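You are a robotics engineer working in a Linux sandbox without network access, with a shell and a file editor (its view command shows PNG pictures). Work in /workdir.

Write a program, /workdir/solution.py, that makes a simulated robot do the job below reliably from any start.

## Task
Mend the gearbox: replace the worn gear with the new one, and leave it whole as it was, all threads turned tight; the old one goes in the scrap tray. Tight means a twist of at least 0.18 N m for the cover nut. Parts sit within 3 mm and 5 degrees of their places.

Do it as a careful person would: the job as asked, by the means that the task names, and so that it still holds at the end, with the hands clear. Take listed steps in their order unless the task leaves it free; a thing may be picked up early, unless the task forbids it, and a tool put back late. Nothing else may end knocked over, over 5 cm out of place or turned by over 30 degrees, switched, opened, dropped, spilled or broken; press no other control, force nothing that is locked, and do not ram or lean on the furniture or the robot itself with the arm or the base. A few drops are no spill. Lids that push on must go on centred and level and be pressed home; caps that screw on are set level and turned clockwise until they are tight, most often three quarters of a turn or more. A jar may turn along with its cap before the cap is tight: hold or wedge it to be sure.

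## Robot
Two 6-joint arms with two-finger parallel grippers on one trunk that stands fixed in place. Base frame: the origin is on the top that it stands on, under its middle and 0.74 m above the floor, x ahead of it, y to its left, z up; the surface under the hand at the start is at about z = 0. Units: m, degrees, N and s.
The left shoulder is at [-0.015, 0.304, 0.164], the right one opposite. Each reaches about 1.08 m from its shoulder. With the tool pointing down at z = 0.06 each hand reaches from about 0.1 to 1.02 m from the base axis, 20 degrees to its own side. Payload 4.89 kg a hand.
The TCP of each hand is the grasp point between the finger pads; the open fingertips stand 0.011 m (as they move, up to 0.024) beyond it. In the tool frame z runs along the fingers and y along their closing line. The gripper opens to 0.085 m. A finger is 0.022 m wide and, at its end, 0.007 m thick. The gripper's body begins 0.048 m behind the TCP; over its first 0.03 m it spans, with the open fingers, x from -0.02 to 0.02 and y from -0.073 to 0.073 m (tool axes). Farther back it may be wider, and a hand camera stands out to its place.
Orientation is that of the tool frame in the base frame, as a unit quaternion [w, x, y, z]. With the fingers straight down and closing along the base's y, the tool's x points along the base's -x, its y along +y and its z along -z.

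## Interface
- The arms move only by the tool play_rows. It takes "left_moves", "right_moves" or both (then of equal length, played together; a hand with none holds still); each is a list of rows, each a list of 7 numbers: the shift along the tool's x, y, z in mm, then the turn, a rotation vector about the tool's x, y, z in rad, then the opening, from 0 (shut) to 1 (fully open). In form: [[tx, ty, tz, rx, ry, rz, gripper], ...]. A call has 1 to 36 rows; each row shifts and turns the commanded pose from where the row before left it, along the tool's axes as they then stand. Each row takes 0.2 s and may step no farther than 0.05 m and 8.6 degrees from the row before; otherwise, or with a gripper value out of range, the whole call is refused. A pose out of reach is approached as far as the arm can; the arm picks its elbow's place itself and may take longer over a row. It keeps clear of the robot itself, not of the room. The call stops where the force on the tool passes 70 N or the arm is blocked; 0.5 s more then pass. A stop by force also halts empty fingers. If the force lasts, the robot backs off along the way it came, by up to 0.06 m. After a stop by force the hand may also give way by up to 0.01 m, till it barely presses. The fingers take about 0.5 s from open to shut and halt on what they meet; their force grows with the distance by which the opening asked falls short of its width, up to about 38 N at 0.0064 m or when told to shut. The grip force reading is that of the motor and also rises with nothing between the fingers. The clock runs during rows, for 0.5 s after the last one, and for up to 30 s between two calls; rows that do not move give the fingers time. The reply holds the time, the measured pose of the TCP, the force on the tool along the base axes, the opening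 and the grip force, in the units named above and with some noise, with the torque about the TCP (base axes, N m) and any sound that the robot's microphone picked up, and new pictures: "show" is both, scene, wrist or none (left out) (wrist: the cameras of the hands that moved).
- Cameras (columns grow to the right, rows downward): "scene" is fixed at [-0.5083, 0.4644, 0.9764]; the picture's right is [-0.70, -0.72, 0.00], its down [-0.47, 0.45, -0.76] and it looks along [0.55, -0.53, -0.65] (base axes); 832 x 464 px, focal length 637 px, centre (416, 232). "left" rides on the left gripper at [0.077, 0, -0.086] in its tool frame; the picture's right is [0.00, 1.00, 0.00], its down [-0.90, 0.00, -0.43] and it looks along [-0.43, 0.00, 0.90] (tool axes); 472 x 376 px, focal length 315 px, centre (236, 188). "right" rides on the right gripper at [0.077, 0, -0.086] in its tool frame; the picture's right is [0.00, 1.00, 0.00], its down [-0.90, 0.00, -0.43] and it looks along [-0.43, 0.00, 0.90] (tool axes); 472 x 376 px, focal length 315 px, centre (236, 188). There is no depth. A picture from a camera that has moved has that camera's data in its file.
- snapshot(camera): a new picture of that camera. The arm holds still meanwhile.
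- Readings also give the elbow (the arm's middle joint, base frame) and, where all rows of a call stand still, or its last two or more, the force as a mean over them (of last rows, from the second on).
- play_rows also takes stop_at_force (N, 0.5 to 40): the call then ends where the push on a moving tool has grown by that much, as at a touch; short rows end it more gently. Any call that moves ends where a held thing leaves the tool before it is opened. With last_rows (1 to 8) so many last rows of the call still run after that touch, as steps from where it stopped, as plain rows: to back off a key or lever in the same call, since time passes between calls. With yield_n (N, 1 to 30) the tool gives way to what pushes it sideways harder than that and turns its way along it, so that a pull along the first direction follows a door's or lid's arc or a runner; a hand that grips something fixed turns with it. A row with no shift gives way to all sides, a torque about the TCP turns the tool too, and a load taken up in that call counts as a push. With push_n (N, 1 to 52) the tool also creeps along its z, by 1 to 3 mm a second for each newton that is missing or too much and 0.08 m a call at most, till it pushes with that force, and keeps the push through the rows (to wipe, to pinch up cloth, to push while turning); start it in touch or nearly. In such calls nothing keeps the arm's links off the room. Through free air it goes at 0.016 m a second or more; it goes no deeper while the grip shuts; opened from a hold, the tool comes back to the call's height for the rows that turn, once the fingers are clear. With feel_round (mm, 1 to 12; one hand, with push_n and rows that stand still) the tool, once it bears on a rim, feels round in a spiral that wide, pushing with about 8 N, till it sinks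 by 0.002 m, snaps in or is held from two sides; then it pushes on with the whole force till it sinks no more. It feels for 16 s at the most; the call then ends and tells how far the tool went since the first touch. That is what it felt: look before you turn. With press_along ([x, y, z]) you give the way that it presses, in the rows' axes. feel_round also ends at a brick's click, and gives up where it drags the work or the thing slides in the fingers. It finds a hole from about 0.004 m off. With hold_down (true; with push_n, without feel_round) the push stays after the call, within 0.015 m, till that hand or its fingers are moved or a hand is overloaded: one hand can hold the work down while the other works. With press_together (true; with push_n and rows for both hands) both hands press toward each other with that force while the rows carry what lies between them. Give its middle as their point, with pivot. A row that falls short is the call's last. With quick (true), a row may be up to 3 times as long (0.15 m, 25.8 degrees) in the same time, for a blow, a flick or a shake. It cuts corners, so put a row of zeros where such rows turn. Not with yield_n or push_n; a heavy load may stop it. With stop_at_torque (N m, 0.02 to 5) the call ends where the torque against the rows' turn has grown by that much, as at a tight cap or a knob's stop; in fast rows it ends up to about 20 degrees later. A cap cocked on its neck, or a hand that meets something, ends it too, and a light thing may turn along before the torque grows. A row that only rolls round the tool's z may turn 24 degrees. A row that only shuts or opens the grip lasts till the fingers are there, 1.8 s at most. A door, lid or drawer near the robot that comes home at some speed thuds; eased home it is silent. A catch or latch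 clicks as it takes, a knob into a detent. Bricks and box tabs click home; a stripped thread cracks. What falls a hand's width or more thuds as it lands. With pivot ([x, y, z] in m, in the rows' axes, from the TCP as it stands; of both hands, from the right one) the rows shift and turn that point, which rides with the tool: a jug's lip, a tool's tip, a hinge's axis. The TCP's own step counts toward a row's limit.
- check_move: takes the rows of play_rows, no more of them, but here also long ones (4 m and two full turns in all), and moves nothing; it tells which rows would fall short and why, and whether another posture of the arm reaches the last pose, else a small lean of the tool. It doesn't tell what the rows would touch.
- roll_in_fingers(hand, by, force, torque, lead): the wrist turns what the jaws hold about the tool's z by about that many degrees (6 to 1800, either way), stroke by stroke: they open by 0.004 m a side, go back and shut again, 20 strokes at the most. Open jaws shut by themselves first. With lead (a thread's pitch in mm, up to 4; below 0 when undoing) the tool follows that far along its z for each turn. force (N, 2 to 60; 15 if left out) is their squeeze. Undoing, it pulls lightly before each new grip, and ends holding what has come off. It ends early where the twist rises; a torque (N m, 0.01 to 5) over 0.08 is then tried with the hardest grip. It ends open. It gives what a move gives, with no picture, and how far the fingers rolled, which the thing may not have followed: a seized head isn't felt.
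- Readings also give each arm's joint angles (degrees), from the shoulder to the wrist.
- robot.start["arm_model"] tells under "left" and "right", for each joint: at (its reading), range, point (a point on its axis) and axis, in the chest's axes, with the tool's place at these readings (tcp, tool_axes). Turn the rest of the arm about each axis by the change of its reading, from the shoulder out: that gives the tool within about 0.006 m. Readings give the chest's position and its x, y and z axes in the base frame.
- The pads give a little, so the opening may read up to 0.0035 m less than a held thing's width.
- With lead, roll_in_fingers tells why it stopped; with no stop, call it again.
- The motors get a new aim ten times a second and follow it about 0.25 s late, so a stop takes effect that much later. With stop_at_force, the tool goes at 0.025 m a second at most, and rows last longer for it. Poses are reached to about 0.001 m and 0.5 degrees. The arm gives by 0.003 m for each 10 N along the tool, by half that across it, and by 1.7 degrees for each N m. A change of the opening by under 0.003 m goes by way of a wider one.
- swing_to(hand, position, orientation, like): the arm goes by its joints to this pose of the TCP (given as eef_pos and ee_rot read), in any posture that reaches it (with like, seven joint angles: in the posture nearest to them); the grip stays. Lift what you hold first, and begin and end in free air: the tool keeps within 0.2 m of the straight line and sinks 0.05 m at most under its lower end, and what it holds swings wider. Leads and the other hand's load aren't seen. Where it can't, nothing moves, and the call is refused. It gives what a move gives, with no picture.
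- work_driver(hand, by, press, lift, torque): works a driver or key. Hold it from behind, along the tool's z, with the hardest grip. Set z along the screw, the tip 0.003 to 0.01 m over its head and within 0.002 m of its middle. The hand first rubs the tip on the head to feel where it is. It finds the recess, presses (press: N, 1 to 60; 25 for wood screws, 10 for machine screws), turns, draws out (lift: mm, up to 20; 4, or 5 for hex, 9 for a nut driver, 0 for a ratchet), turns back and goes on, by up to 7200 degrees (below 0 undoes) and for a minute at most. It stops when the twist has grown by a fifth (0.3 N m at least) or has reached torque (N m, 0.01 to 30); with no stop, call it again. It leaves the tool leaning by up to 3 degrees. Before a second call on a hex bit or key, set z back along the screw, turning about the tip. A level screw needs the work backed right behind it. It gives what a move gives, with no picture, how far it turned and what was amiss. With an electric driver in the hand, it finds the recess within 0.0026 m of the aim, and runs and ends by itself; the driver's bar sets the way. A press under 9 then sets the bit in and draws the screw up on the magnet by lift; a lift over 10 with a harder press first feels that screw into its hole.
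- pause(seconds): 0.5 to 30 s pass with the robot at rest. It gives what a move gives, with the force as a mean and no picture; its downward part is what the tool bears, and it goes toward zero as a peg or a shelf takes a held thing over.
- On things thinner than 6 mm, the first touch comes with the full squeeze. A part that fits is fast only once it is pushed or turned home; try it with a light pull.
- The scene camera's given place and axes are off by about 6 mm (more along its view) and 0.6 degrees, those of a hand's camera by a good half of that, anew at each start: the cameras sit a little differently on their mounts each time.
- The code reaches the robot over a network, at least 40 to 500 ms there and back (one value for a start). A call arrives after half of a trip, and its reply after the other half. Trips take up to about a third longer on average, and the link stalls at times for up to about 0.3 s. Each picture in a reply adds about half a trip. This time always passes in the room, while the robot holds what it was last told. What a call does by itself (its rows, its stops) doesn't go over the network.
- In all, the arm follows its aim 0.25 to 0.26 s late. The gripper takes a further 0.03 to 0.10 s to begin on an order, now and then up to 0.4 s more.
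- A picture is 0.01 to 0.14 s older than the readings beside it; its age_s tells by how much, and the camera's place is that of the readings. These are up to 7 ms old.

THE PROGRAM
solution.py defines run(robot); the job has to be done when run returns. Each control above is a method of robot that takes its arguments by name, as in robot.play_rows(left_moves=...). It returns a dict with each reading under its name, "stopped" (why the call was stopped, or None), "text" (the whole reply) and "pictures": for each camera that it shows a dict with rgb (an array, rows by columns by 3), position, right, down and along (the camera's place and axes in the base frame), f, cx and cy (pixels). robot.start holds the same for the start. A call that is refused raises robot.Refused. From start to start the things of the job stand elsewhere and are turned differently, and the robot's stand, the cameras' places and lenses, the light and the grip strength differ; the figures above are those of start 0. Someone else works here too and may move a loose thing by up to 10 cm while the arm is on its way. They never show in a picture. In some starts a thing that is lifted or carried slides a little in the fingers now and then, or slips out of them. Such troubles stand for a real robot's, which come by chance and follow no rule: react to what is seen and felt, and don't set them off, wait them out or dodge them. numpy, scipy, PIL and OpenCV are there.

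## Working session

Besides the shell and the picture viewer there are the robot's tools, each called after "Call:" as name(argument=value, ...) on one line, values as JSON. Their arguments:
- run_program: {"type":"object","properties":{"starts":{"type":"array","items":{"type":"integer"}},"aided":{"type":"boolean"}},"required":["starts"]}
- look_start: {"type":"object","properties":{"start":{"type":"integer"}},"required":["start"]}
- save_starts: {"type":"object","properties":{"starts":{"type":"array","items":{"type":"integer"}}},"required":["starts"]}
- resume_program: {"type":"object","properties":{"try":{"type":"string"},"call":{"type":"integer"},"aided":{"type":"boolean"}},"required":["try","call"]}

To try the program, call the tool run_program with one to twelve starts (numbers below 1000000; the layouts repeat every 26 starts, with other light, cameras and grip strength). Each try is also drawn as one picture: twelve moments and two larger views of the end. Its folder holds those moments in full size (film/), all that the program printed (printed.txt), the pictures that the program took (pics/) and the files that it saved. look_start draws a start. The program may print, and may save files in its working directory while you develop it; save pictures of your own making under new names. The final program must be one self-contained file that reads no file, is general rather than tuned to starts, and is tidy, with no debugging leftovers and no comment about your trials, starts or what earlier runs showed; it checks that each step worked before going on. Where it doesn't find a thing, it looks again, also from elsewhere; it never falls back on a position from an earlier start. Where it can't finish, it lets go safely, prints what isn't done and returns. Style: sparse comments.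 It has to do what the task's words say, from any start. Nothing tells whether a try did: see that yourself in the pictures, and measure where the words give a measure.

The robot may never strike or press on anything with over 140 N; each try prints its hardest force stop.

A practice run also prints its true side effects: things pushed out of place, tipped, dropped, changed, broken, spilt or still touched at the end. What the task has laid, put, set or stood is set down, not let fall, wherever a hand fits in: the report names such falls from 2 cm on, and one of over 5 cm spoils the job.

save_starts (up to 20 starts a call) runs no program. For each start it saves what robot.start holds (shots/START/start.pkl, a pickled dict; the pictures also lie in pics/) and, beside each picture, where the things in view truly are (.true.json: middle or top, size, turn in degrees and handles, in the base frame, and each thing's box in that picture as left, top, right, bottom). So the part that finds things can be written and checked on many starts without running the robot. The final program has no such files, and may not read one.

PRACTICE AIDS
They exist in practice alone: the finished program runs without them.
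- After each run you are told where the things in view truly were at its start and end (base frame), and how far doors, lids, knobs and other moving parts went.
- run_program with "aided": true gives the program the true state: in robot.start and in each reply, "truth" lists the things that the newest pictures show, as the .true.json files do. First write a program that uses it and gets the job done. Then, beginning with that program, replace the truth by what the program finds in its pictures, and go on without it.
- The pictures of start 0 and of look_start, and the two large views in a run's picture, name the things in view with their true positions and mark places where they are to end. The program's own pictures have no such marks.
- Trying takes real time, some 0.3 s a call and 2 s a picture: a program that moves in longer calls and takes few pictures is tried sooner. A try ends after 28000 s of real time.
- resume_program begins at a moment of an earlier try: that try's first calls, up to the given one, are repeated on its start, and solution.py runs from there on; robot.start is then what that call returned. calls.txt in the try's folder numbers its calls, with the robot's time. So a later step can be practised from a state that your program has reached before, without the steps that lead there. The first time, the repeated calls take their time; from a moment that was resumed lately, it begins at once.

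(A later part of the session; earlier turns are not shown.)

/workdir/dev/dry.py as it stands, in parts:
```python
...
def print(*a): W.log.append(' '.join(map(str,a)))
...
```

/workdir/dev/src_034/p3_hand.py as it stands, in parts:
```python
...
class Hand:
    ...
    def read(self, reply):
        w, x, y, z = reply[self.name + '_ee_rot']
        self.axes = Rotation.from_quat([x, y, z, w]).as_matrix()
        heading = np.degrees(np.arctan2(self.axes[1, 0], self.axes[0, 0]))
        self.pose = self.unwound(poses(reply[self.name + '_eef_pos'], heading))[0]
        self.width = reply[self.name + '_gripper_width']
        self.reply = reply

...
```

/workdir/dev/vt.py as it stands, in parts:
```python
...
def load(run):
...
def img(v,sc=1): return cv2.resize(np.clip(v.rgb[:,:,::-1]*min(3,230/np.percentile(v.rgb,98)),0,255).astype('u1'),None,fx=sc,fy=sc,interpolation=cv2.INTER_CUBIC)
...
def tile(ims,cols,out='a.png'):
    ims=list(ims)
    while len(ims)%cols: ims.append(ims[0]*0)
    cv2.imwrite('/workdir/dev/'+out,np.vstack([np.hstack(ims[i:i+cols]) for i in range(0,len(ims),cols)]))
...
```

```bash
cd /workdir; cat -n src/p4_job.py | sed -n 1,330p
```

```text
     1	# ---------------------------------------------------------------- the job
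     2	
     3	VIEWPOINTS = [(0.16, -0.06), (0.26, 0.0), (0.14, -0.18)]
     4	MAP_STEP = 0.005
     5	MAP_X, MAP_Y = np.arange(-0.2, 0.5, MAP_STEP), np.arange(-0.45, 0.45, MAP_STEP)
     6	
     7	
     8	class Job:
     9	    def __init__(self, robot):
    10	        self.nut, self.cover = Nut(), Cover()
    11	        self.leaflet, self.box, self.scrap = Leaflet(), Box(self.cover), Tray('scrap tray', 'red')
    12	        self.idler = Gear('idler', 'blue', 0.014, (0, 0, 0.028), STUD_TOP, 0.016)
    13	        self.worn, self.new = (Gear(name, colour, 0.018, (-0.026, 0, 0.019), SHAFT_TOP, 0.012)
    14	                               for name, colour in (('worn gear', 'brown'), ('new gear', 'white')))
    15	        self.new.seated = False
    16	        self.parts = [self.nut, self.cover, self.idler, self.worn, self.new]
    17	        self.hands = [Hand(robot, 'left'), Hand(robot, 'right')]
    18	        for hand, other in (self.hands, self.hands[::-1]):
    19	            hand.other, hand.leaflet = other, self.leaflet
    20	        self.Refused = robot.Refused
    21	        self.bare = None
    22	        self.doubtful = None
    23	        self.undone = 0.0
    24	
    25	    @property
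    26	    def hand(self):
    27	        """The hand at work; the other one is at rest."""
    28	        return self.hands[0]
    29	
    30	    def lying(self, *but):
    31	        """The things that are known to be on the table."""
    32	        things = [self.box, self.scrap] + [part for part in self.parts if not part.seated]
    33	        return [thing for thing in things if thing.pose is not None and thing not in (*but, self.hand.load)]
    34	
    35	    def use(self, hand):
    36	        if hand is not self.hand:
    37	            self.hand.retire()
    38	            self.hands.reverse()
    39	
    40	    # Looking
    41	
    42	    def survey(self, viewpoint):
    43	        """Looks all round from above, and notes the leaflet and where the table is bare."""
    44	        hand, views, (x, y) = self.hand, [], viewpoint
    45	        for tool in sorted(hand.unwound(poses([x, hand.side * y, SURVEY_HEIGHT], [0, 90, 180, 270])),
    46	                           key=lambda tool: tool[3], reverse=bool(hand.pose[3] > 180)):
    47	            if hand.go([tool], SHUT, must=False, show='wrist') is not None:
    48	                views.append(hand.view())
    49	        if not views:
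    50	            raise Trouble('the table cannot be surveyed')
    51	        if hand.camera.wood is None:
    52	            hand.camera.learn_wood(views)
    53	        self.spot_leaflet(views)
    54	        wood, seen = top_view(views, 'wood', MAP_X, MAP_Y, 0)
    55	        self.bare = np.where(seen > 0, wood > 0.4, False if self.bare is None else self.bare)
    56	        return views
    57	
    58	    def spot_leaflet(self, views):
    59	        """Notes the leaflet's place, unless that would be where the arm or the gearbox is."""
    60	        hand, before = self.hand, self.leaflet.pose
    61	        if self.leaflet.spot(views, 0.25 if before is None else 0.2, near=before is not None):
    62	            taken = hand.body(hand.pose[None], hand.width)[0][0]
    63	            if self.box.pose is not None:
    64	                taken = np.vstack([taken, self.box.pose[:3]])
    65	            if self.leaflet.distance(taken).min() < 0.03:
    66	                self.leaflet.pose = before
    67	
    68	    def glance(self):
    69	        """Looks where the leaflet stands now, unless it is far from the work."""
    70	        if self.leaflet.pose is not None and self.leaflet.distance(self.box.pose[:3]) < 0.21:
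    71	            hand, (x, y) = self.hand, VIEWPOINTS[0]
    72	            tools = poses([x, hand.side * y, SURVEY_HEIGHT], self.leaflet.pose[3] + np.array([180, 160, 200]))
    73	            if hand.go(hand.unwound(tools), SHUT, must=False, show='wrist') is not None:
    74	                self.spot_leaflet([hand.view()])
    75	
    76	    def masked(self, view, wanted):
    77	        """The view without the things that could be taken for the wanted one."""
    78	        view = copy.copy(view)
    79	        for thing in (self.leaflet, *self.lying(wanted), *(part for part in self.parts if part.seated)):
    80	            if thing.pose is not None and (thing is self.leaflet or thing.kind == wanted.kind):
    81	                if not (thing is self.cover and thing.seated):
    82	                    view.hide(thing.corners(thing.pose, 0.002))
    83	        return view
    84	
    85	    def look(self, tools, costs, avoid=None):
    86	        """A view from the best of these poses, leaving out those near a heading; None if none is free."""
    87	        hand = self.hand
    88	        costs = costs + 10 * ramp(hand.leaflet_gap(tools, FULL_OPENING), 0.035, 0.015)
    89	        if avoid is not None:
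    90	            costs = costs + 6 * ramp(np.abs(wrap(tools[:, 3] - avoid)), 150, 0)
    91	        tools = hand.ranked(tools, FULL_OPENING, costs=costs)
    92	        return None if hand.go(tools, FULL_OPENING, must=False, show='wrist') is None else hand.view()
    93	
    94	    def inspect(self, thing):
    95	        """Measures a thing from close by; gives the view that did it or None, and the views that did not."""
    96	        own, other = (hand.ranked(thing.look_poses()[0], FULL_OPENING) for hand in self.hands)
    97	        if other and not own:
    98	            self.use(self.hand.other)
    99	        failed = []
   100	        for _ in range(4):
   101	            before, view = thing.pose.copy(), self.look(*thing.look_poses(), failed[0].heading if failed else None)
   102	            if view is None:
   103	                break
   104	            if not thing.measure(masked := self.masked(view, thing)):
   105	                failed.append(masked)
   106	                if len(failed) == 2:
   107	                    break
   108	            elif apart(before, thing.pose) < 0.012 and abs(wrap(thing.pose[3] - before[3])) < 10:
   109	                return view, failed
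   110	        return None, failed
   111	
   112	    def sightings(self, thing):
   113	        """Leaves the thing where it was last seen, then puts it at the likeliest places of further surveys."""
   114	        last = thing.pose.copy()
   115	        yield
   116	        for viewpoint in VIEWPOINTS:
   117	            views = [self.masked(view, thing) for view in self.survey(viewpoint)]
   118	            for _ in range(3):
   119	                if not thing.spot(views):
   120	                    break
   121	                for view in views:
   122	                    view.hide(thing.corners(thing.pose))
   123	                yield
   124	            self.use(self.hand.other)
   125	        thing.pose = last
   126	
   127	    def locate(self, thing):
   128	        """Measures a thing, searching for it if need be and laying a tipped part level; gives the view of it."""
   129	        last = thing.pose.copy()
   130	        for _ in self.sightings(thing):
   131	            view, failed = self.inspect(thing)
   132	            if view is None and failed and thing in self.parts and apart(thing.pose, last) < 0.15:
   133	                if thing.spot(failed, 0.04, near=True):
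   134	                    self.rescue(thing)
   135	                    view, _ = self.inspect(thing)
   136	            if view is not None:
   137	                for part in self.parts:
   138	                    if part.seated:
   139	                        part.pose = part.seat_pose(self.box)
   140	                return view
   141	        raise Trouble(f'the {thing.name} is not to be found')
   142	
   143	    def calibrate(self):
   144	        """Finds how the camera sits on its mount from views of the cover's outline.
   145	
   146	        That takes views from both sides, unless the other hand has measured the gearbox.
   147	        """
   148	        box, camera, views = self.box, self.hand.camera, []
   149	        first = 1 if wrap(self.hand.pose[3] - box.pose[3]) > 0 else -1
   150	        for side, rise in ((first, 0), (first, 0.08), (-first, 0.08), (-first, 0)):
   151	            if view := self.look(*box.poses_across(side * rise / 2, COVER[3], 0.14 + rise, [side])):
   152	                views.append(view)
   153	        both = len(views) > 2
   154	        if box.spot(views, 0.03, near=True) if both else len(views) == 2 and self.hand.other.camera.calibrated:
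   155	            pose, fit = fit_outline(views, box.outline, box.pose, (0, 1, 3) if both else (), calibrate=True)
   156	            if fit > 0.7:
   157	                box.pose, box.score, camera.calibrated = pose, 1.0, True
   158	                return
   159	        camera.error, box.score = np.zeros(6), 0.0
   160	
   161	    # Handling
   162	
   163	    def grasps(self, hand, part, pose, seated):
   164	        """TCP poses that hold the part at this pose, and which of them are free for the hand."""
   165	        tools = hand.unwound(poses(pose[:3] + [0, 0, part.hold], part.headings(pose, seated)))
   166	        things = self.lying(part, self.scrap, *([self.box] if seated else []))
   167	        return tools, hand.room(tools, part.opening, None, things)
   168	
   169	    def destinations(self, hand, part, place):
   170	        if place is self.box:
   171	            return self.grasps(hand, part, part.seat_pose(self.box), True)
   172	        spots = placed(grid([0, -0.03, 0.03], [0, -0.03, 0.03], TRAY_FLOOR), self.scrap.pose)
   173	        for spot in spots:
   174	            tools, room = self.grasps(hand, part, np.r_[spot, 0], False)
   175	            if room.max() > 0.004:
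   176	                break
   177	        return tools, room
   178	
   179	    def choose(self, hand, part, tools, room, at_seat):
   180	        """The free poses, best first; in the gearbox the fingers keep clear of the next gear's shaft."""
   181	        askew = np.abs(wrap(tools[:, 3] - self.box.pose[3], 180)) / 30
   182	        return hand.order(tools, room, askew if at_seat and part.kind == 'gear' else 0.0)
   183	
   184	    def options(self, hand, part, place):
   185	        """The hand's grasps of the part, and how much room each leaves here and at the place."""
   186	        tools, room = self.grasps(hand, part, part.pose, part.seated)
   187	        if place is not None:
   188	            there = self.destinations(hand, part, place)[1]
   189	            room = np.minimum(room, there if part is self.cover else there.max())
   190	        return tools, room
   191	
   192	    def approach(self, part, place):
   193	        """Brings the better placed hand over the measured part; tells whether it can also reach the place."""
   194	        self.glance()
   195	        for tries in range(4):
   196	            for goal in (place, None):
   197	                own, other = (min(self.options(hand, part, goal)[1].max(), 0.012) for hand in self.hands)
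   198	                if max(own, other) > 0:
   199	                    break
   200	            if other > 0 and (own <= 0 or other > own + 0.004):
   201	                self.use(self.hand.other)
   202	            self.locate(self.box if part.seated else part)
   203	            tools = self.choose(self.hand, part, *self.options(self.hand, part, goal), part.seated)
   204	            if self.hand.go(tools, part.opening, must=False) is not None:
   205	                return goal is place
   206	            if tries == 1 and not part.seated:
   207	                self.rescue(part)
   208	        raise Trouble(f'the {part.name} is out of reach')
   209	
   210	    def grasp(self, part):
   211	        hand, self.doubtful = self.hand, part
   212	        goal = np.r_[part.pose[:3] + [0, 0, part.hold], hand.pose[3]]
   213	        if part.kind == 'gear':
   214	            hand.lower(goal + 0.008 * UP)
   215	            hand.align(goal + 0.008 * UP)
   216	            hand.settle(goal[2] - 0.004, 3)
   217	            hand.play([hand.row((0, 0, -0.0018))])
   218	        else:
   219	            hand.lower(goal + 0.003 * UP)
   220	            hand.align(goal)
   221	        hand.grip(SHUT)
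   222	        if abs(hand.width - part.width + 0.001) > 0.004:
   223	            raise Trouble(f'the fingers missed the {part.name}')
   224	        self.doubtful = None
   225	
   226	    def pinch(self, part):
   227	        """Shuts the fingers round the part's rim and lifts it."""
   228	        hand = self.hand
   229	        hand.grip(SHUT)
   230	        if not 0.65 * part.rim < hand.width < part.rim + 0.006:
   231	            raise Trouble(f'the fingers missed the {part.name}')
   232	        hand.take(part)
   233	        if not hand.rise(max(TRAVEL_HEIGHT, 2 * part.bounds[1] + 0.01)):
   234	            raise Trouble(f'the {part.name} is caught')
   235	
   236	    def rim_grasps(self, hand, part, opening, headings):
   237	        """Free TCP poses with the fingertips round the part's rim, those farthest from other things first."""
   238	        slides = np.outer([-1, 1], [0, 0.005, 0.03, 0.055] if part is self.cover else [0, 0.005])
   239	        headings, slide = map(np.ravel, np.meshgrid(headings, np.unique(slides)))
   240	        tilt = np.sin(np.radians(hand.lean))
   241	        tips = part.pose[:3] + (slide + 0.008 * tilt)[:, None] * unit(headings) + [0, 0, 0.011 * tilt]
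   242	        tools = hand.tips_at(poses(tips, headings), opening)
   243	        gaps = hand.clearance(tools, opening, None, self.lying(part))
   244	        costs = np.abs(slide) / 0.005 - np.minimum(gaps, 0.008) / 0.001
   245	        return hand.order(tools, hand.room(tools, opening) - 0.004, costs)
   246	
   247	    def rescue(self, part, purpose=None):
   248	        """Takes an awkwardly lying part by its rim, leaning the tool if need be, and sets it down in a better place."""
   249	        opening, headings, slope = part.rim + 0.02, part.headings(part.pose, False), 0
   250	        if part.kind == 'gear' and (view := self.look(*part.look_poses())):
   251	            if (uphill := part.uphill(self.masked(view, part))) is not None:
   252	                headings, slope = [uphill], part.SLOPE
   253	        for lean, hand in product((0, 18, 35), self.hands):
   254	            if tools := self.rim_grasps(hand.leaning(lean), part, opening, headings):
   255	                self.use(hand)
   256	                hand.tip(lean)
   257	                if (goal := hand.go(tools, opening, must=False)) is not None:
   258	                    break
   259	                hand.tip(0)
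   260	        else:
   261	            raise Trouble(f'the {part.name} is out of reach')
   262	        hand.shift(goal, stop_at_force=4)
   263	        hand.shift(hand.pose + (finger_reach(part.rim) - finger_reach(opening) + 0.0015) * UP)
   264	        self.pinch(part)
   265	        hand.tip(lean - slope)
   266	        self.park(part, purpose)
   267	        hand.tip(0)
   268	
   269	    def upright(self, part):
   270	        """Feels whether the top of the part under the hand is as high as it should be."""
   271	        hand = self.hand
   272	        opening, top = (part.opening, part.DISC) if part.kind == 'gear' else (0.02, part.height)
   273	        goal = np.r_[part.pose[:2], top + finger_reach(opening), hand.pose[3]]
   274	        hand.grip(opening)
   275	        hand.shift(goal + 0.013 * UP, stop_at_force=4)
   276	        hand.settle(goal[2] - 0.004, 3)
   277	        return abs(hand.pose[2] - goal[2]) < 0.0025
   278	
   279	    def turning_stations(self, part, spots):
   280	        """Where the fingertips take the part at these poses, stand it on its edge, and lay it down again."""
   281	        back = 0.045 if part is self.cover else -0.005
   282	        step = poses(back * unit(spots[:, 3]), 0)
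   283	        return spots - step + 0.009 * UP, spots + (part.bounds[1] + back) * UP, spots + step + 0.01 * UP
   284	
   285	    def turning_room(self, hand, part, spots):
   286	        first, middle, last = self.turning_stations(part, spots)
   287	        room = np.ones(len(spots))
   288	        for lean, tips in ((46, first), (-45, last), (0, middle)):
   289	            model, free = hand.leaning(lean), room > 0
   290	            gaps = model.room(model.tips_at(tips[free], part.rim), part.rim + 0.014, None, self.lying(part))
   291	            room[free] = np.minimum(room[free], gaps)
   292	        return room
   293	
   294	    def turn_over(self, part):
   295	        """Turns the part the other way up in two quarter turns."""
   296	        spots = poses(part.pose[:3], part.headings(part.pose, False))
   297	        self.use(hand := max(self.hands, key=lambda hand: self.turning_room(hand, part, spots).max()))
   298	        spot = hand.go(hand.order(hand.unwound(spots), self.turning_room(hand, part, spots)), part.rim + 0.014)
   299	        first, middle, last = self.turning_stations(part, spot[None])
   300	        for start, end, lean in ((first, middle, -43), (middle, last, -45)):
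   301	            hand.swing(46)
   302	            hand.lower(hand.tips_at(start, part.rim)[0])
   303	            self.pinch(part)
   304	            hand.swing(lean)
   305	            hand.shift(hand.tips_at(end, part.rim)[0], stop_at_force=4)
   306	            hand.release()
   307	        part.pose = np.r_[spot[:3], part.pose[3] + 180]
   308	        hand.rise(TRAVEL_HEIGHT)
   309	        hand.swing(0)
   310	
   311	    def set_right(self, part):
   312	        for tries in range(5):
   313	            self.approach(part, None)
   314	            if self.upright(part):
   315	                part.fallen = False
   316	                return
   317	            if tries % 2:
   318	                self.turn_over(part)
   319	            else:
   320	                self.rescue(part, 'turning')
   321	        raise Trouble(f'the {part.name} lies upside down')
   322	
   323	    def lift(self, part):
   324	        hand = self.hand
   325	        hand.take(part)
   326	        if not hand.rise(hand.pose[2] + (part.rest - part.seat[2] + 0.005 if part.seated else 0.01)):
   327	            hand.release()
   328	            raise Trouble(f'the {part.name} does not come off')
   329	        part.seated = False
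   330	
```

```bash
cd /workdir; cat -n src/p4_job.py | sed -n 331,610p
```

```text
   331	    def regrip(self, pose):
   332	        hand = self.hand
   333	        hand.grip(self.nut.opening)
   334	        hand.roll(pose[3] - hand.pose[3])
   335	        hand.align(pose)
   336	        hand.grip(SHUT)
   337	        if abs(hand.width - self.nut.width) > 0.004:
   338	            raise Trouble('the fingers missed the cover nut')
   339	
   340	    def unscrew(self):
   341	        hand = self.hand
   342	        low, high = hand.stroke(self.nut.opening)
   343	        start = self.nut.pose[:3] + [0, 0, self.nut.hold]
   344	        while self.undone < 15 * 360:
   345	            self.regrip(np.r_[start, low] + THREAD_PITCH * min(self.undone / 360, 7) * UP)
   346	            hand.roll(high - low, lead=THREAD_PITCH)
   347	            self.undone += high - low
   348	            if not hand.tug():
   349	                return
   350	        raise Trouble('the cover nut does not come undone')
   351	
   352	    def awkwardness(self, points, hands):
   353	        """The share of each point's surroundings that is off the table or out of these hands' reach."""
   354	        xs, ys = MAP_X[::4], MAP_Y[::4]
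   355	        table = grey_closing(self.bare[::4, ::4], 9)
   356	        reached = np.any([hand.reaches(grid(xs, ys, 0.03)) for hand in hands], 0).reshape(table.shape)
   357	        share = 1 - uniform_filter(1.0 * table * reached, 7)
   358	        return map_coordinates(share, (points[:, :2] - [xs[0], ys[0]]).T / (4 * MAP_STEP), order=1, mode='nearest')
   359	
   360	    def parking(self, part, purpose):
   361	        """TCP poses that set the held part on bare table near the gearbox, if possible in both hands' reach."""
   362	        hand = self.hand
   363	        cells = grid(MAP_X, MAP_Y, 0)
   364	        things = [thing for thing in (self.leaflet, *self.lying()) if thing.pose is not None]
   365	        free = self.bare & (np.min([thing.distance(cells) for thing in things], 0) > 0.002).reshape(self.bare.shape)
   366	        room = distance_transform_edt(np.pad(free, 1))[1:-1, 1:-1] * MAP_STEP
   367	        cells = cells[room.ravel() > 0.035][::3] + [0, 0, part.hold]
   368	        cells = cells[hand.reaches(cells)]
   369	        tools = np.vstack([poses(cells, heading) for heading in range(0, 360, 30)])
   370	        rim = frame(part.bounds, 0, 0) if part is self.cover else circle(part.bounds[1])[0]
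   371	        points = tools[:, None, :3] + rim[:, :1] * unit(tools[:, 3:]) + rim[:, 1:2] * unit(tools[:, 3:] + 90)
   372	        cell = np.moveaxis(points[..., :2] - [MAP_X[0], MAP_Y[0]], -1, 0) / MAP_STEP
   373	        margin = map_coordinates(room, cell, order=1).min(1)
   374	        tools, margin = tools[margin > 0.01], margin[margin > 0.01]
   375	        costs = np.hypot(*(tools[:, :2] - self.box.pose[:2]).T) / 0.1 + 2 * ramp(margin, 0.035, 0.01)
   376	        costs += 5 * self.awkwardness(tools, [hand.other] if purpose == 'handing over' else self.hands)
   377	        if purpose == 'turning':
   378	            rooms = [self.turning_room(either, part, tools - part.hold * UP) for either in self.hands]
   379	            costs += 40 * ramp(np.max(rooms, 0), 0.01, 0)
   380	        best = np.argsort(costs)[:2000]
   381	        tools, costs = tools[best], costs[best]
   382	        rooms = [hand.other.room(hand.other.unwound(tools + [0, 0, 0, turn]), part.opening) for turn in (0, 180)]
   383	        costs += (10 if purpose == 'handing over' else 1) * (np.max(rooms, 0) < 0.005)
   384	        tools[:, :3] -= hand.load_offset[0] * unit(tools[:, 3])
   385	        return hand.ranked(tools, hand.open_for(part), part, self.lying(), costs)
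   386	
   387	    def set_down(self, part, tools):
   388	        """Lowers the held part at the first of the poses that can be reached, and lets go once it stands."""
   389	        hand = self.hand
   390	        goal = hand.go(tools)
   391	        if hand.shift(goal + 0.012 * UP, stop_at_force=6) or not hand.settle(goal[2] - 0.014):
   392	            self.bare &= np.hypot(*np.meshgrid(MAP_X - hand.pose[0], MAP_Y - hand.pose[1], indexing='ij')) > 0.03
   393	            raise Trouble(f'the {part.name} does not stand there')
   394	        hand.release()
   395	
   396	    def park(self, part, purpose=None):
   397	        self.set_down(part, self.parking(part, purpose))
   398	
   399	    def insert(self, part):
   400	        """Lowers the held part over the stud or shaft, feeling for the hole if it does not slide on."""
   401	        hand = self.hand
   402	        tools, room = self.destinations(hand, part, self.box)
   403	        if part is self.cover:
   404	            room[np.abs(wrap(tools[:, 3] + hand.load_offset[3] - self.box.pose[3])) > 90] = -1
   405	        if part is self.nut:
   406	            room[tools[:, 3] < np.percentile(tools[room > 0, 3], 80)] = -1
   407	        hand.go(self.choose(hand, part, tools, room, True))
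   408	        above = hand.tool_for(part.seat_pose(self.box)) + (part.rest - part.seat[2] + 0.007) * UP
   409	        hand.lower(above)
   410	        hand.align(above)
   411	        home, slack = (THREAD_START, 0.0025) if part is self.nut else (part.seat[2], 0.006)
   412	        for feeling in (True, True, False):
   413	            if not hand.settle(home + part.hold - 0.008, yield_n=1):
   414	                break
   415	            if hand.pose[2] < home + part.hold + slack:
   416	                return
   417	            if feeling:
   418	                hand.play([hand.row()] * 2, push_n=6, feel_round=4)
   419	        raise Trouble(f'the {part.name} does not go on')
   420	
   421	    def start_thread(self):
   422	        hand = self.hand
   423	        low, high = hand.stroke(self.nut.opening)
   424	        for _ in range(3):
   425	            begin = hand.pose.copy()
   426	            hand.roll(low - begin[3], push_n=5)
   427	            self.undone -= begin[3] - low
   428	            if hand.tug():
   429	                return
   430	            hand.settle(begin[2] - 0.003)
   431	            self.regrip(np.r_[begin[:3], high])
   432	        raise Trouble('the thread of the cover nut did not take')
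   433	
   434	    # Steps
   435	
   436	    def fetch(self, part, place=None):
   437	        """Takes the part in a hand that can reach the place, by way of the table if no hand reaches both."""
   438	        if part.fallen and not part.seated:
   439	            self.set_right(part)
   440	        for _ in range(2):
   441	            direct = self.approach(part, place)
   442	            self.grasp(part)
   443	            if part is self.nut and part.seated:
   444	                self.unscrew()
   445	            self.lift(part)
   446	            if direct:
   447	                return
   448	            self.park(part, 'handing over')
   449	        raise Trouble(f'no hand can bring the {part.name} to the {place.name}')
   450	
   451	    def get_ready(self):
   452	        for hand in self.hands:
   453	            hand.shift(raised(hand.pose, SURVEY_HEIGHT), 0.04)
   454	        self.hands.sort(key=lambda hand: hand.side * hand.pose[1])
   455	        self.use(self.hand.other)
   456	
   457	    def find_things(self):
   458	        wanted = [self.box, self.scrap, self.new]
   459	        for viewpoint in VIEWPOINTS:
   460	            views = self.survey(viewpoint)
   461	            for thing in wanted:
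   462	                thing.spot([self.masked(view, thing) for view in views], least=max(thing.score, 0.6))
   463	            if all(thing.score > 0.7 for thing in wanted):
   464	                break
   465	        for thing in wanted:
   466	            if thing.pose is None:
   467	                self.use(self.hand.other)
   468	                raise Trouble(f'the {thing.name} is not to be found')
   469	        for part in self.parts[:4]:
   470	            part.pose = part.seat_pose(self.box)
   471	
   472	    def check_cameras(self):
   473	        for hand in self.hands * 2:
   474	            if not hand.camera.calibrated:
   475	                self.use(hand)
   476	                self.find_things()
   477	                self.calibrate()
   478	        if not any(hand.camera.calibrated for hand in self.hands):
   479	            raise Trouble('the cameras could not be checked')
   480	
   481	    def take_off(self, part):
   482	        if part.seated:
   483	            self.fetch(part)
   484	            self.park(part)
   485	
   486	    def discard(self, part):
   487	        if part.seated or self.scrap.distance(part.pose[:3]) > -0.01:
   488	            self.fetch(part, self.scrap)
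   489	            self.set_down(part, self.hand.order(*self.destinations(self.hand, part, self.scrap)))
   490	        self.locate(self.scrap)
   491	        self.locate(part)
   492	        if self.scrap.distance(part.pose[:3]) > -0.01:
   493	            raise Trouble(f'the {part.name} is not in the scrap tray')
   494	
   495	    def put_on(self, part):
   496	        if not part.seated:
   497	            self.locate(self.box)
   498	            self.fetch(part, self.box)
   499	            self.insert(part)
   500	            if part is self.nut:
   501	                self.start_thread()
   502	            self.hand.release()
   503	            part.seated = True
   504	        if not part.in_seat(self.locate(self.box), self.box):
   505	            self.doubtful = part
   506	            raise Trouble(f'the {part.name} is not in its seat')
   507	
   508	    def tighten(self, nut):
   509	        """Runs the nut down, then draws it up till three readings show it tight, pressing the gearbox to the table."""
   510	        hand = self.hand
   511	        self.approach(nut, None)
   512	        start = nut.pose[:3] + [0, 0, nut.hold + 0.001]
   513	        hand.lower(np.r_[start, hand.pose[3]] + 0.008 * UP)
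   514	        low, high = hand.stroke(nut.opening)
   515	        twists = [0.0] * 3
   516	        while twists[0] < TIGHT and self.undone > -1080:
   517	            self.regrip(np.r_[start, high] + THREAD_PITCH * np.clip(self.undone / 360, 0, 7) * UP)
   518	            if hand.roll(low + 60 - high, 23 if self.undone > 900 else 8, lead=THREAD_PITCH, stop_at_torque=0.12):
   519	                level = hand.pose[2]
   520	                for _ in range(14):
   521	                    hand.roll(-4, push_n=14)
   522	                    twists = sorted(twists + [hand.twist()])[-3:]
   523	                    if twists[0] >= TIGHT or hand.pose[2] < level - 0.003:
   524	                        break
   525	                hand.ease()
   526	            self.undone -= high - hand.pose[3]
   527	        hand.grip(nut.opening)
   528	        if twists[0] < TIGHT or self.undone > 900:
   529	            raise Trouble('the cover nut does not draw the cover down')
   530	        view = self.locate(self.box)
   531	        if not (nut.in_seat(view, self.box) and self.cover.in_seat(view, self.box)):
   532	            raise Trouble('the gearbox is not whole')
   533	        print(f'The cover nut is tight at {np.mean(twists):.2f} N m.')
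   534	
   535	    def clear_hand(self):
   536	        """Gets the hand empty, up and upright, with what it held set down."""
   537	        hand, part = self.hand, self.hand.load
   538	        if part and (hand.lost() or not hand.rise(TRAVEL_HEIGHT)):
   539	            hand.release()
   540	            self.doubtful, part.fallen = part, True
   541	        elif not part and hand.opening == SHUT and hand.pose[2] < TRAVEL_HEIGHT:
   542	            hand.grip(min(hand.width + 0.014, FULL_OPENING))
   543	        if not hand.rise(TRAVEL_HEIGHT):
   544	            raise Trouble(f'the {hand.name} hand is caught')
   545	        if hand.load:
   546	            self.park(part)
   547	        hand.tip(0)
   548	
   549	    def recover(self):
   550	        """Clears the hand and looks for the part that was lost or missed, which may also be in its seat."""
   551	        missed = self.doubtful
   552	        self.clear_hand()
   553	        if part := self.doubtful:
   554	            last = part.pose.copy()
   555	            view = self.look(*self.box.look_poses()) if apart(last, self.box.pose) < 0.12 else None
   556	            if view is not None:
   557	                self.box.measure(self.masked(view, self.box))
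   558	                part.seated = part.in_seat(view, self.box)
   559	            self.locate(self.box if part.seated else part)
   560	            self.doubtful = None
   561	            if part is missed and not part.seated and apart(last, part.pose) < 0.004:
   562	                self.rescue(part)
   563	
   564	    def let_go(self):
   565	        hand = self.hand
   566	        with suppress(Trouble, self.Refused):
   567	            self.clear_hand()
   568	        with suppress(Trouble, self.Refused):
   569	            if hand.load:
   570	                hand.settle(hand.load.hold - 0.008)
   571	                hand.release()
   572	                hand.rise(TRAVEL_HEIGHT)
   573	
   574	    def attempt(self, step, *args):
   575	        for tries in range(6):
   576	            try:
   577	                if tries:
   578	                    self.recover()
   579	                return step(*args)
   580	            except (Trouble, self.Refused) as trouble:
   581	                print(f'Trouble: {trouble}.')
   582	        raise Trouble('giving up')
   583	
   584	    def run(self):
   585	        steps = [('get the arms ready', self.get_ready), ('find the things', self.check_cameras)]
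   586	        steps += [(f'take off the {part.name}', self.take_off, part) for part in (self.nut, self.cover, self.idler)]
   587	        steps += [('put the worn gear in the scrap tray', self.discard, self.worn)]
   588	        steps += [(f'put on the {part.name}', self.put_on, part)
   589	                  for part in (self.new, self.idler, self.cover, self.nut)]
   590	        steps += [('tighten the cover nut', self.tighten, self.nut)]
   591	        try:
   592	            while steps:
   593	                self.attempt(*steps[0][1:])
   594	                steps.pop(0)
   595	            print('The gearbox is mended.')
   596	        except Trouble:
   597	            self.let_go()
   598	            print('Not done: ' + '; '.join(step[0] for step in steps) + '.')
   599	
   600	
   601	def run(robot):
   602	    Job(robot).run()
```

```bash
cd /workdir; cat dev/m6.py; cat dev/logger.py; cat dev/vt.py; cat dev/ed.py; ls runs | tail -12; diff -r dev/src_031 src
```

```text
# lean the new gear, then set it right
for _n in ('turn_over', 'set_right', 'pinch'): _wrap(Job, _n)
_wrap(Job, 'upright', lambda j, r, part: print('upright', part.name, r, '%.1f' % (j.hand.pose[2] * 1000), 'true tilt', LOG['truth'][TN.get(part.name, part.name)]['tilt']))
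_wrap(Gear, 'uphill', lambda p, r, v: print('uphill', r, 'true tilt', LOG['truth'][TN.get(p.name, p.name)]['tilt']))
def main(job):
    job.attempt(job.get_ready); job.attempt(job.check_cameras); part = job.new
    job.locate(part); job.rescue(part, 'turning'); job.locate(part)
    for k in range(2):
        spots = poses(part.pose[:3], part.headings(part.pose, False))
        job.use(hand := max(job.hands, key=lambda hand: job.turning_room(hand, part, spots).max()))
        spot = hand.go(hand.order(hand.unwound(spots), job.turning_room(hand, part, spots)), part.rim + 0.014)
        first, middle, last = job.turning_stations(part, spot[None])
        for start, end, lean in ((first, middle, -43), (middle, last + 0.004 * UP, -10)):
            hand.swing(46); hand.lower(hand.tips_at(start, part.rim)[0]); job.pinch(part); hand.swing(lean)
            hand.shift(hand.tips_at(end, part.rim)[0], stop_at_force=4); hand.release()
        hand.rise(0.1); hand.swing(0); part.fallen = True
        job.attempt(job.set_right, part); job.locate(part)


# ---- dev only
import pickle as _pk, time as _tm, traceback as _tb, builtins as _bi
np.set_printoptions(precision=1, suppress=True, linewidth=200)
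LOG = dict(views=[], truth={}, states=[])
_out = open('trace.txt', 'w', buffering=1)
def note(*a): _bi.print(*a, file=_out)
def print(*a): _bi.print(*a); note('!!', *a)
mm = lambda p: None if p is None else np.asarray(p) * [1000, 1000, 1000, 1][:len(p)]
class Proxy:
    def __init__(s, r): s.r = r; s.start = r.start; s.Refused = r.Refused; s.n = 0; s.clock = 0; s.see(r.start)
    def see(s, L):
        for t in L.get('truth') or []: LOG['truth'][t['name']] = t
    def check_move(s, **k):
        L = s.r.check_move(**k); s.n += 1
        if 'fall short' in L['text']: note('   #%d check' % s.n, L['text'][:200])
        return L
    def play_rows(s, **k):
        L = s.r.play_rows(**k); s.n += 1; s.see(L); s.clock = L['clock']
        h = 'left' if 'left_moves' in k else 'right'; q = L[h + '_ee_rot']; R = Rotation.from_quat(q[1:] + q[:1]).as_matrix()
        ex = ' | '.join(l for l in L['text'].split('\n') if l and not l.startswith(('clock', 'left_', 'right_', 'chest', 'left joints', 'right joints', 'head pan')) and 'truth' not in l[:10])
        note('   #%d %.0fs %s r%d' % (s.n, L['clock'], h[0], len(k[h + '_moves'])), ','.join('%s=%s' % (a[:7], b) for a, b in k.items() if 'moves' not in a), mm(L[h + '_eef_pos']), 'az%.1f' % np.degrees(np.arctan2(R[1, 0], R[0, 0])), 't%.1f' % np.degrees(np.arccos(min(1, -R[2, 2]))),
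             'F', L.get(h + '_mean force') or L[h + '_force'], 'T', L[h + '_ft_torque'][2], 'w%.1f' % (L[h + '_gripper_width'] * 1000), ex[:150])
        if 'leant' in ex or 'blocked' in ex: print('LEAN', s.n, ex[:120])
        return L
def _wrap(cls, name, after=None):
    f = getattr(cls, name)
    def g(self, *a, **k):
        if after is None: note(name, *[getattr(x, 'name', '') for x in a])
        r = f(self, *a, **k)
        if after: after(self, r, *a)
        return r
    setattr(cls, name, g)
TN = {'gearbox': 'gearbox housing', 'cover': 'gearbox cover', 'leaflet': 'gearbox leaflet', 'idler': 'idler gear'}
def tpose(t):
    T = LOG['truth'].get(TN.get(t.name, t.name)) or next((v for k, v in LOG['truth'].items() if t.name in k), None)
    if T is None: return None
    c = np.r_[T.get('centre') or T.get('top'), T.get('yaw', 0)]
    if t.name == 'gearbox': c[:3] += .018 * unit(c[3])
    if t.name == 'leaflet': c[3] += 90; c[:3] -= .2965 * unit(c[3])
    return c
def _seen(kind):
    def f(t, r, *a):
        T = tpose(t); note('  >', kind, t.name, r, mm(t.pose), *(['err', mm(t.pose - T)[[0, 1]], '%.1f' % wrap(t.pose[3] - T[3])] if T is not None and t.pose is not None else []))
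    return f
for _n in ('use', 'survey', 'calibrate', 'locate', 'approach', 'grasp', 'lift', 'unscrew', 'park', 'set_down', 'insert', 'start_thread', 'recover', 'rescue'):
    if hasattr(Job, _n): _wrap(Job, _n)
for _c in (Nut, Cover, Gear): _wrap(_c, 'in_seat', lambda t, r, *a: note('  > in_seat', t.name, r))
_wrap(Thing, 'spot', _seen('spot'))
for _c in (Thing, Gear, Tray): _wrap(_c, 'measure', _seen('measure'))
def _v(h, v):
    P = h.reply['pictures'][h.name]
    LOG['views'].append(dict(n=h.robot.n, hand=h.name, pic={**P, 'rgb': None}, png=cv2.imencode('.png', P['rgb'])[1], tool=h.pose, w=h.width, load=h.load and h.load.name, err=h.camera.error.copy(), wood=h.camera.wood, truth=h.reply.get('truth')))
_wrap(Hand, 'view', _v)
def _held(h, v):
    T = h.load and next((t for t in h.reply.get('truth') or [] if t['name'] == TN.get(h.load.name, h.load.name)), None)
    if T: note('  > held', h.load.name, mm(spin(h.pose[3]).T @ (np.array(T['centre']) - h.pose[:3]) + [0, 0, h.load.hold - h.load.height / 2]), 'tilt', T['tilt'], 'model', mm(h.load_offset[:2]))
_wrap(Hand, 'view', _held)
_m, _fo, _ft = match, fit_outline, fit_teeth
def match(*a):
    r = _m(*a); note('    match %.2f' % r[0]); return r
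def fit_outline(views, *a, **k):
    r = _fo(views, *a, **k); note('    outline %.2f' % r[1], *(['CAL', np.degrees(views[0].camera.error[:3]).round(2).tolist(), views[0].camera.error[3:] * 1000] if k else [])); return r
def fit_teeth(*a):
    r = _ft(*a); note('    teeth %.2f' % r[1], mm(r[0])); return r
_att = Job.attempt
def _attempt(self, step, *a):
    rb = self.hand.robot
    for h in self.hands: h.robot = None; h.reply = {k: v for k, v in h.reply.items() if k != 'pictures'}
    LOG['states'].append((rb.n, step.__name__, [x.name for x in a], _dump(self)))
    for h in self.hands: h.robot = rb
    note('== STEP', step.__name__, *[x.name for x in a], 'after call', rb.n, 'clock', rb.clock)
    return _att(self, step, *a)
Job.attempt = _attempt
def _dump(j):
    return dict(order=[h.name for h in j.hands], bare=None if j.bare is None else j.bare.copy(), undone=j.undone,
                cams={h.name: copy.deepcopy(vars(h.camera)) for h in j.hands}, opening={h.name: (h.opening, h.span, h.resting) for h in j.hands},
                things={t.name: (None if t.pose is None else t.pose.copy(), getattr(t, 'seated', None)) for t in (j.leaflet, j.box, j.scrap, *j.parts)})
def main(job): job.run()
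def run(robot):
    rb = Proxy(robot); t0 = _tm.process_time()
    try: main(Job(rb))
    except Exception: print(_tb.format_exc()[-900:])
    print('clock', rb.clock, 'calls', rb.n, 'cpu %.0f' % (_tm.process_time() - t0))
    LOG['start'] = {k: v for k, v in robot.start.items() if k != 'pictures'}
    _pk.dump(LOG, open('log.pkl', 'wb'))
_see = Proxy.see; FIRST = {}; TOLD = {}
def see(s, L):
    _see(s, L)
    for t in L.get('truth') or []:
        if 'leaflet' in t['name'] or 'spares' in t['name'] or 'scrap' in t['name']:
            c = np.array((t.get('centre') or t.get('top'))[:2]); c0 = FIRST.setdefault(t['name'], c)
            if np.hypot(*(c - c0)) > 0.005: print('MOVED', t['name'], 'by call', s.n, mm(c - c0)); FIRST[t['name']] = c
Proxy.see = see
import sys,pickle,time,numpy as np,cv2,types
exec(open('/workdir/dev/sol.py').read())
np.set_printoptions(precision=1,suppress=True,linewidth=220)
mm=lambda p:None if p is None else np.asarray(p)*[1000,1000,1000,1][:len(p)]
def load9(s):
    d=pickle.load(open(f'/workdir/runs/009_start{s}/log.pkl','rb')); C={'left':Camera(),'right':Camera()}; V=[]
    for e in d['log']:
        if e['hand']=='scene': continue
        v=View(C[e['hand']],e['pic'],np.r_[e['pos'],0],e['w']); v.tag=e['tag']; v.e=e; V.append(v)
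    for c in C.values():
        vs=[v for v in V if v.camera is c]
        if vs: c.learn_wood(vs[:3])
    return d['truth'],V
def load(run):
    d=pickle.load(open(f'/workdir/runs/{run}/log.pkl','rb')); V=[]
    for e in d['views']:
        c=Camera(); c.error=e['err']; c.wood=e['wood']
        if c.wood is None: c.wood=next((x['wood'] for x in d['views'] if x['hand']==e['hand'] and x['wood'] is not None),None)
        v=View(c,{**e['pic'],'rgb':cv2.imdecode(e['png'],1)},e['tool'],e['w']); v.e=e; v.n=e['n']; V.append(v)
    for h in ('left','right'):
        vs=[v for v in V if v.e['hand']==h]
        if vs and vs[0].camera.wood is None:
            vs[0].camera.learn_wood(vs[:4])
            for v in vs: v.camera.wood=vs[0].camera.wood
    return d,V
def img(v,sc=1): return cv2.resize(np.clip(v.rgb[:,:,::-1]*min(3,230/np.percentile(v.rgb,98)),0,255).astype('u1'),None,fx=sc,fy=sc,interpolation=cv2.INTER_CUBIC)
def draw(v,pts,col=(0,255,0),im=None,sc=2):
    if im is None: im=img(v,sc)
    for p in pts: cv2.circle(im,tuple(np.round(((np.clip(p,-1e3,1e3)+.5)*sc-.5)*16).astype(int)),12,col,-1,cv2.LINE_AA,4)
    return im
def tile(ims,cols,out='a.png'):
    ims=list(ims)
    while len(ims)%cols: ims.append(ims[0]*0)
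    cv2.imwrite('/workdir/dev/'+out,np.vstack([np.hstack(ims[i:i+cols]) for i in range(0,len(ims),cols)]))
def job(s): return Job(types.SimpleNamespace(Refused=KeyError,start=pickle.load(open(f'/workdir/shots/{s%26}/start.pkl','rb'))))
def tpose(t,truth):
    TN={'gearbox':'gearbox housing','cover':'gearbox cover','leaflet':'gearbox leaflet'}
    T=truth.get(TN.get(t.name,t.name))
    if T is None: return None
    c=np.r_[T.get('centre') or T.get('top'),T.get('yaw',0)]; c[2]=0
    if t.name=='gearbox': c[:3]+=.018*unit(c[3])
    if t.name=='leaflet': c[3]+=90; c[:3]-=.2965*unit(c[3])
    return c
def ortho(V,xs,ys,z=0):
    P=np.stack([*np.meshgrid(xs,ys,indexing='ij'),np.full((len(xs),len(ys)),z)],-1); tot=0;n=0
    for v in V:
        px=v.pixels(P); s=v.sees(px); tot=tot+s[...,None]*np.stack([v.sample(v.rgb[:,:,c],px) for c in(2,1,0)],-1); n=n+s
    im=tot/np.maximum(n,1)[...,None]; return np.clip(im*min(3,220/np.percentile(im,98)),0,255).astype('u1')
def restore(d,k,j=None,s=0):
    j=Job(types.SimpleNamespace(Refused=KeyError,start=d['start'])); st=d['states'][k][3]
    j.hands.sort(key=lambda h:st['order'].index(h.name)); j.bare=st['bare']; j.undone=st['undone']
    for h in j.hands: vars(h.camera).update(st['cams'][h.name])
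    for t in (j.leaflet,j.box,j.scrap,*j.parts):
        t.pose,se=st['things'][t.name]
        if se is not None: t.seated=se
    return j
class F:
    def __init__(s,n): s.p='/workdir/src/'+{1:'p1_vision',2:'p2_things',3:'p3_hand',4:'p4_job'}[n]+'.py'; s.s=open(s.p).read()
    def rep(s,a,b):
        assert s.s.count(a)==1,(s.s.count(a),a); s.s=s.s.replace(a,b); s.save()
    def between(s,a,b,new):
        i=s.s.index(a); j=s.s.index(b,i+1); s.s=s.s[:i]+new+s.s[j:]; s.save()
    def save(s): open(s.p,'w').write(s.s)
031_start0
031_start18
032_start11
032_start12
032_start3
032_start4
032_start5
032_start8
033_start18
034_start18
034_start3
034_start6
diff -r dev/src_031/p1_vision.py src/p1_vision.py
277,279c277,279
< def fit_teeth(view, centre, span):
<     """Centre of a level 40-tooth gear whose top face is at the given height, and how plainly it shows."""
<     ring = circle(0.0198, count=160)[0]
---
> def fit_teeth(view, centre, span, tilt=(0, 0, 0)):
>     """Centre of a 40-tooth gear's top face at the given height, and how plainly it shows."""
>     ring = Rotation.from_rotvec(np.radians(tilt)).apply(circle(0.0198, count=160)[0])
diff -r dev/src_031/p2_things.py src/p2_things.py
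47c47
<         headings, farther = map(np.ravel, np.meshgrid(ANY_HEADING, [0, 0.03, 0.07]))
---
>         headings, farther = map(np.ravel, np.meshgrid(ANY_HEADING, [0, 0.03, 0.07, 0.11]))
194c194
<     DISC = 0.008
---
>     DISC, SLOPE = 0.008, 35
213a214,224
> 
>     def uphill(self, view):
>         """The heading in which the gear rises if it lies upside down and leans on its hub, else None."""
>         middle = np.r_[self.pose[:2], 0.0186]
>         fits = {heading: fit_teeth(view, middle, 0.014, self.SLOPE * unit(heading - 90)) for heading in ANY_HEADING}
>         heading = max(fits, key=lambda heading: fits[heading][1])
>         centre, strength = fits[heading]
>         if strength < max(0.55, *(fit_teeth(view, np.r_[middle[:2], z], 0.014)[1] for z in (0.01, 0.018))):
>             return None
>         self.pose = np.r_[(centre + 0.0023 * unit(heading))[:2], 0, 0]
>         return heading
diff -r dev/src_031/p3_hand.py src/p3_hand.py
91c91
<             hand += [(x, y, 0.007 - load.hold, 0.007) for x, y, _ in frame(load.bounds, 0, -0.006)]
---
>             hand += [(x, y, z + 0.007, 0.007) for x, y, z in frame(load.bounds, 0, -0.006) + self.load_offset[:3]]
diff -r dev/src_031/p4_job.py src/p4_job.py
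230c230
<         if not 0.006 < hand.width < part.rim + 0.006:
---
>         if not 0.65 * part.rim < hand.width < part.rim + 0.006:
236c236
<     def rim_grasps(self, hand, part, opening):
---
>     def rim_grasps(self, hand, part, opening, headings):
238c238,239
<         headings, slide = map(np.ravel, np.meshgrid(part.headings(part.pose, False), [0, -0.005, 0.005]))
---
>         slides = np.outer([-1, 1], [0, 0.005, 0.03, 0.055] if part is self.cover else [0, 0.005])
>         headings, slide = map(np.ravel, np.meshgrid(headings, np.unique(slides)))
248c249,252
<         opening = part.rim + 0.02
---
>         opening, headings, slope = part.rim + 0.02, part.headings(part.pose, False), 0
>         if part.kind == 'gear' and (view := self.look(*part.look_poses())):
>             if (uphill := part.uphill(self.masked(view, part))) is not None:
>                 headings, slope = [uphill], part.SLOPE
250c254
<             if tools := self.rim_grasps(hand.leaning(lean), part, opening):
---
>             if tools := self.rim_grasps(hand.leaning(lean), part, opening, headings):
260a265
>         hand.tip(lean - slope)
378a384
>         tools[:, :3] -= hand.load_offset[0] * unit(tools[:, 3])
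```

```bash
cd /workdir; grep -v '^    teeth\|^    match\|^    outline' runs/034_start6/trace.txt | grep -n -B12 -A4 'missed' | cut -c1-200 | head -90; cat runs/034_start6/printed.txt | head -30
```

```text
62-         ~~~~^^^^^^^^^
63-  File "solution.py", line 1575, in main
64-    job.locate(part); job.rescue(part, 'turning'); job.locate(part)
65-                      ~~~~~~~~~~^^^^^^^^^^^^^^^^^
66-  File "solution.py", line 1504, in g
67-    r = f(self, *a, **k)
68-  File "solution.py", line 1135, in rescue
69-    self.pinch(part)
70-    ~~~~~~~~~~^^^^^^
71-  File "solution.py", line 1504, in g
72-    r = f(self, *a, **k)
73-  File "solution.py", line 1102, in pinch
74:    raise Trouble(f'the fingers missed the {part.name}')
75:<run_path>.Trouble: the fingers missed the new gear
76-
77-!! clock 133.2 calls 54 cpu 20
uphill None true tilt 0
Traceback (most recent call last):
  File "solution.py", line 1556, in run
    try: main(Job(rb))
         ~~~~^^^^^^^^^
  File "solution.py", line 1575, in main
    job.locate(part); job.rescue(part, 'turning'); job.locate(part)
                      ~~~~~~~~~~^^^^^^^^^^^^^^^^^
  File "solution.py", line 1504, in g
    r = f(self, *a, **k)
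  File "solution.py", line 1135, in rescue
    self.pinch(part)
    ~~~~~~~~~~^^^^^^
  File "solution.py", line 1504, in g
    r = f(self, *a, **k)
  File "solution.py", line 1102, in pinch
    raise Trouble(f'the fingers missed the {part.name}')
<run_path>.Trouble: the fingers missed the new gear

clock 133.2 calls 54 cpu 20
```

```bash
cd /workdir; grep -v '^    teeth\|^    match\|^    outline' runs/034_start6/trace.txt | sed -n 42,60p | cut -c1-220; python3 - <<'E'
exec(open('/workdir/dev/vt.py').read())
d,V=load('034_start6')
for k,t in d['truth'].items(): print(k,{a:b for a,b in t.items() if a in('centre','top','size','yaw','tilt')})
tile([img(v,2) for v in V[-2:]],2)
E
```

```text
  > spot gearbox True [165.5  15.    0.   95.4] err [2.  0.2] -2.6
locate new gear
use left
   #43 107s r r8  [272.   -2.5 417.3] az-179.8 t0.1 F [-0.1, 0.6, 0.9] T 0.01 w85.2 
   #44 110s r r13  [ -12.3 -158.1  707.1] az179.5 t0.1 F [-0.5, -0.2, 0.0] T 0.01 w85.2 
   #45 114s l r13  [269.7   0.4 416.2] az-179.8 t0.5 F [0.3, -0.3, -0.4] T 0.0 w85.1 
   #47 117s l r10 show=wrist [  90.3 -160.2  100.6] az-179.8 t0.3 F [-0.2, 1.7, -0.2] T -0.02 w85.1 
  > measure new gear True [  29. -159.    0.    0.] err [-0. -0.] -124.0
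rescue new gear 
   #49 120s l r2 show=wrist [  86.1 -158.9  100.4] az179.7 t0.5 F [0.1, -0.5, -0.2] T -0.05 w85.1 
!! uphill None true tilt 0
use left
   #51 126s l r7  [  31.6 -160.8   99.7] az135.1 t0.4 F [0.4, -0.5, 0.2] T -0.02 w62.2 
   #52 130s l r5 stop_at=4 [  32.5 -162.    30.2] az135.2 t0.6 F [-0.2, -0.2, 1.5] T 0.01 w62.2 stopped in row 5 (left hand): the force on the tool changed by as much as was asked; the commanded pose now lies on the row'
   #53 131s l r1  [  32.4 -162.1   36.7] az135.0 t0.3 F [-0.5, 0.6, -0.9] T -0.01 w62.2 
pinch new gear
   #54 133s l r2  [  32.4 -162.1   36.7] az135.0 t0.3 F [0.12, -0.15, 0.18] T 0.01 w10.7 
!! Traceback (most recent call last):
  File "solution.py", line 1556, in run
gearbox housing {'centre': [0.166, -0.003, 0.029], 'size': [0.196, 0.076, 0.057], 'yaw': 98.0, 'tilt': 0}
new gear {'centre': [0.029, -0.159, 0.013], 'size': [0.04, 0.04, 0.018], 'yaw': 124.0, 'tilt': 0}
gearbox cover {'centre': [0.164, 0.015, 0.04], 'size': [0.138, 0.056, 0.015], 'yaw': 98.0, 'tilt': 0}
cover nut {'centre': [0.164, 0.015, 0.054], 'size': [0.026, 0.026, 0.014], 'yaw': 98.0, 'tilt': 0}
scrap tray {'centre': [0.036, 0.221, 0.006], 'size': [0.13, 0.13, 0.012], 'yaw': 102.0, 'tilt': 0}
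spares tray {'centre': [0.055, -0.198, 0.006], 'size': [0.13, 0.13, 0.012], 'yaw': 88.0, 'tilt': 0}
gearbox leaflet {'centre': [-0.204, 0.006, 0.133], 'size': [0.42, 0.193, 0.265], 'yaw': 76.0, 'tilt': 0}
worn gear {'centre': [0.167, -0.011, 0.028], 'size': [0.04, 0.04, 0.018], 'yaw': 98.0, 'tilt': 0}
```

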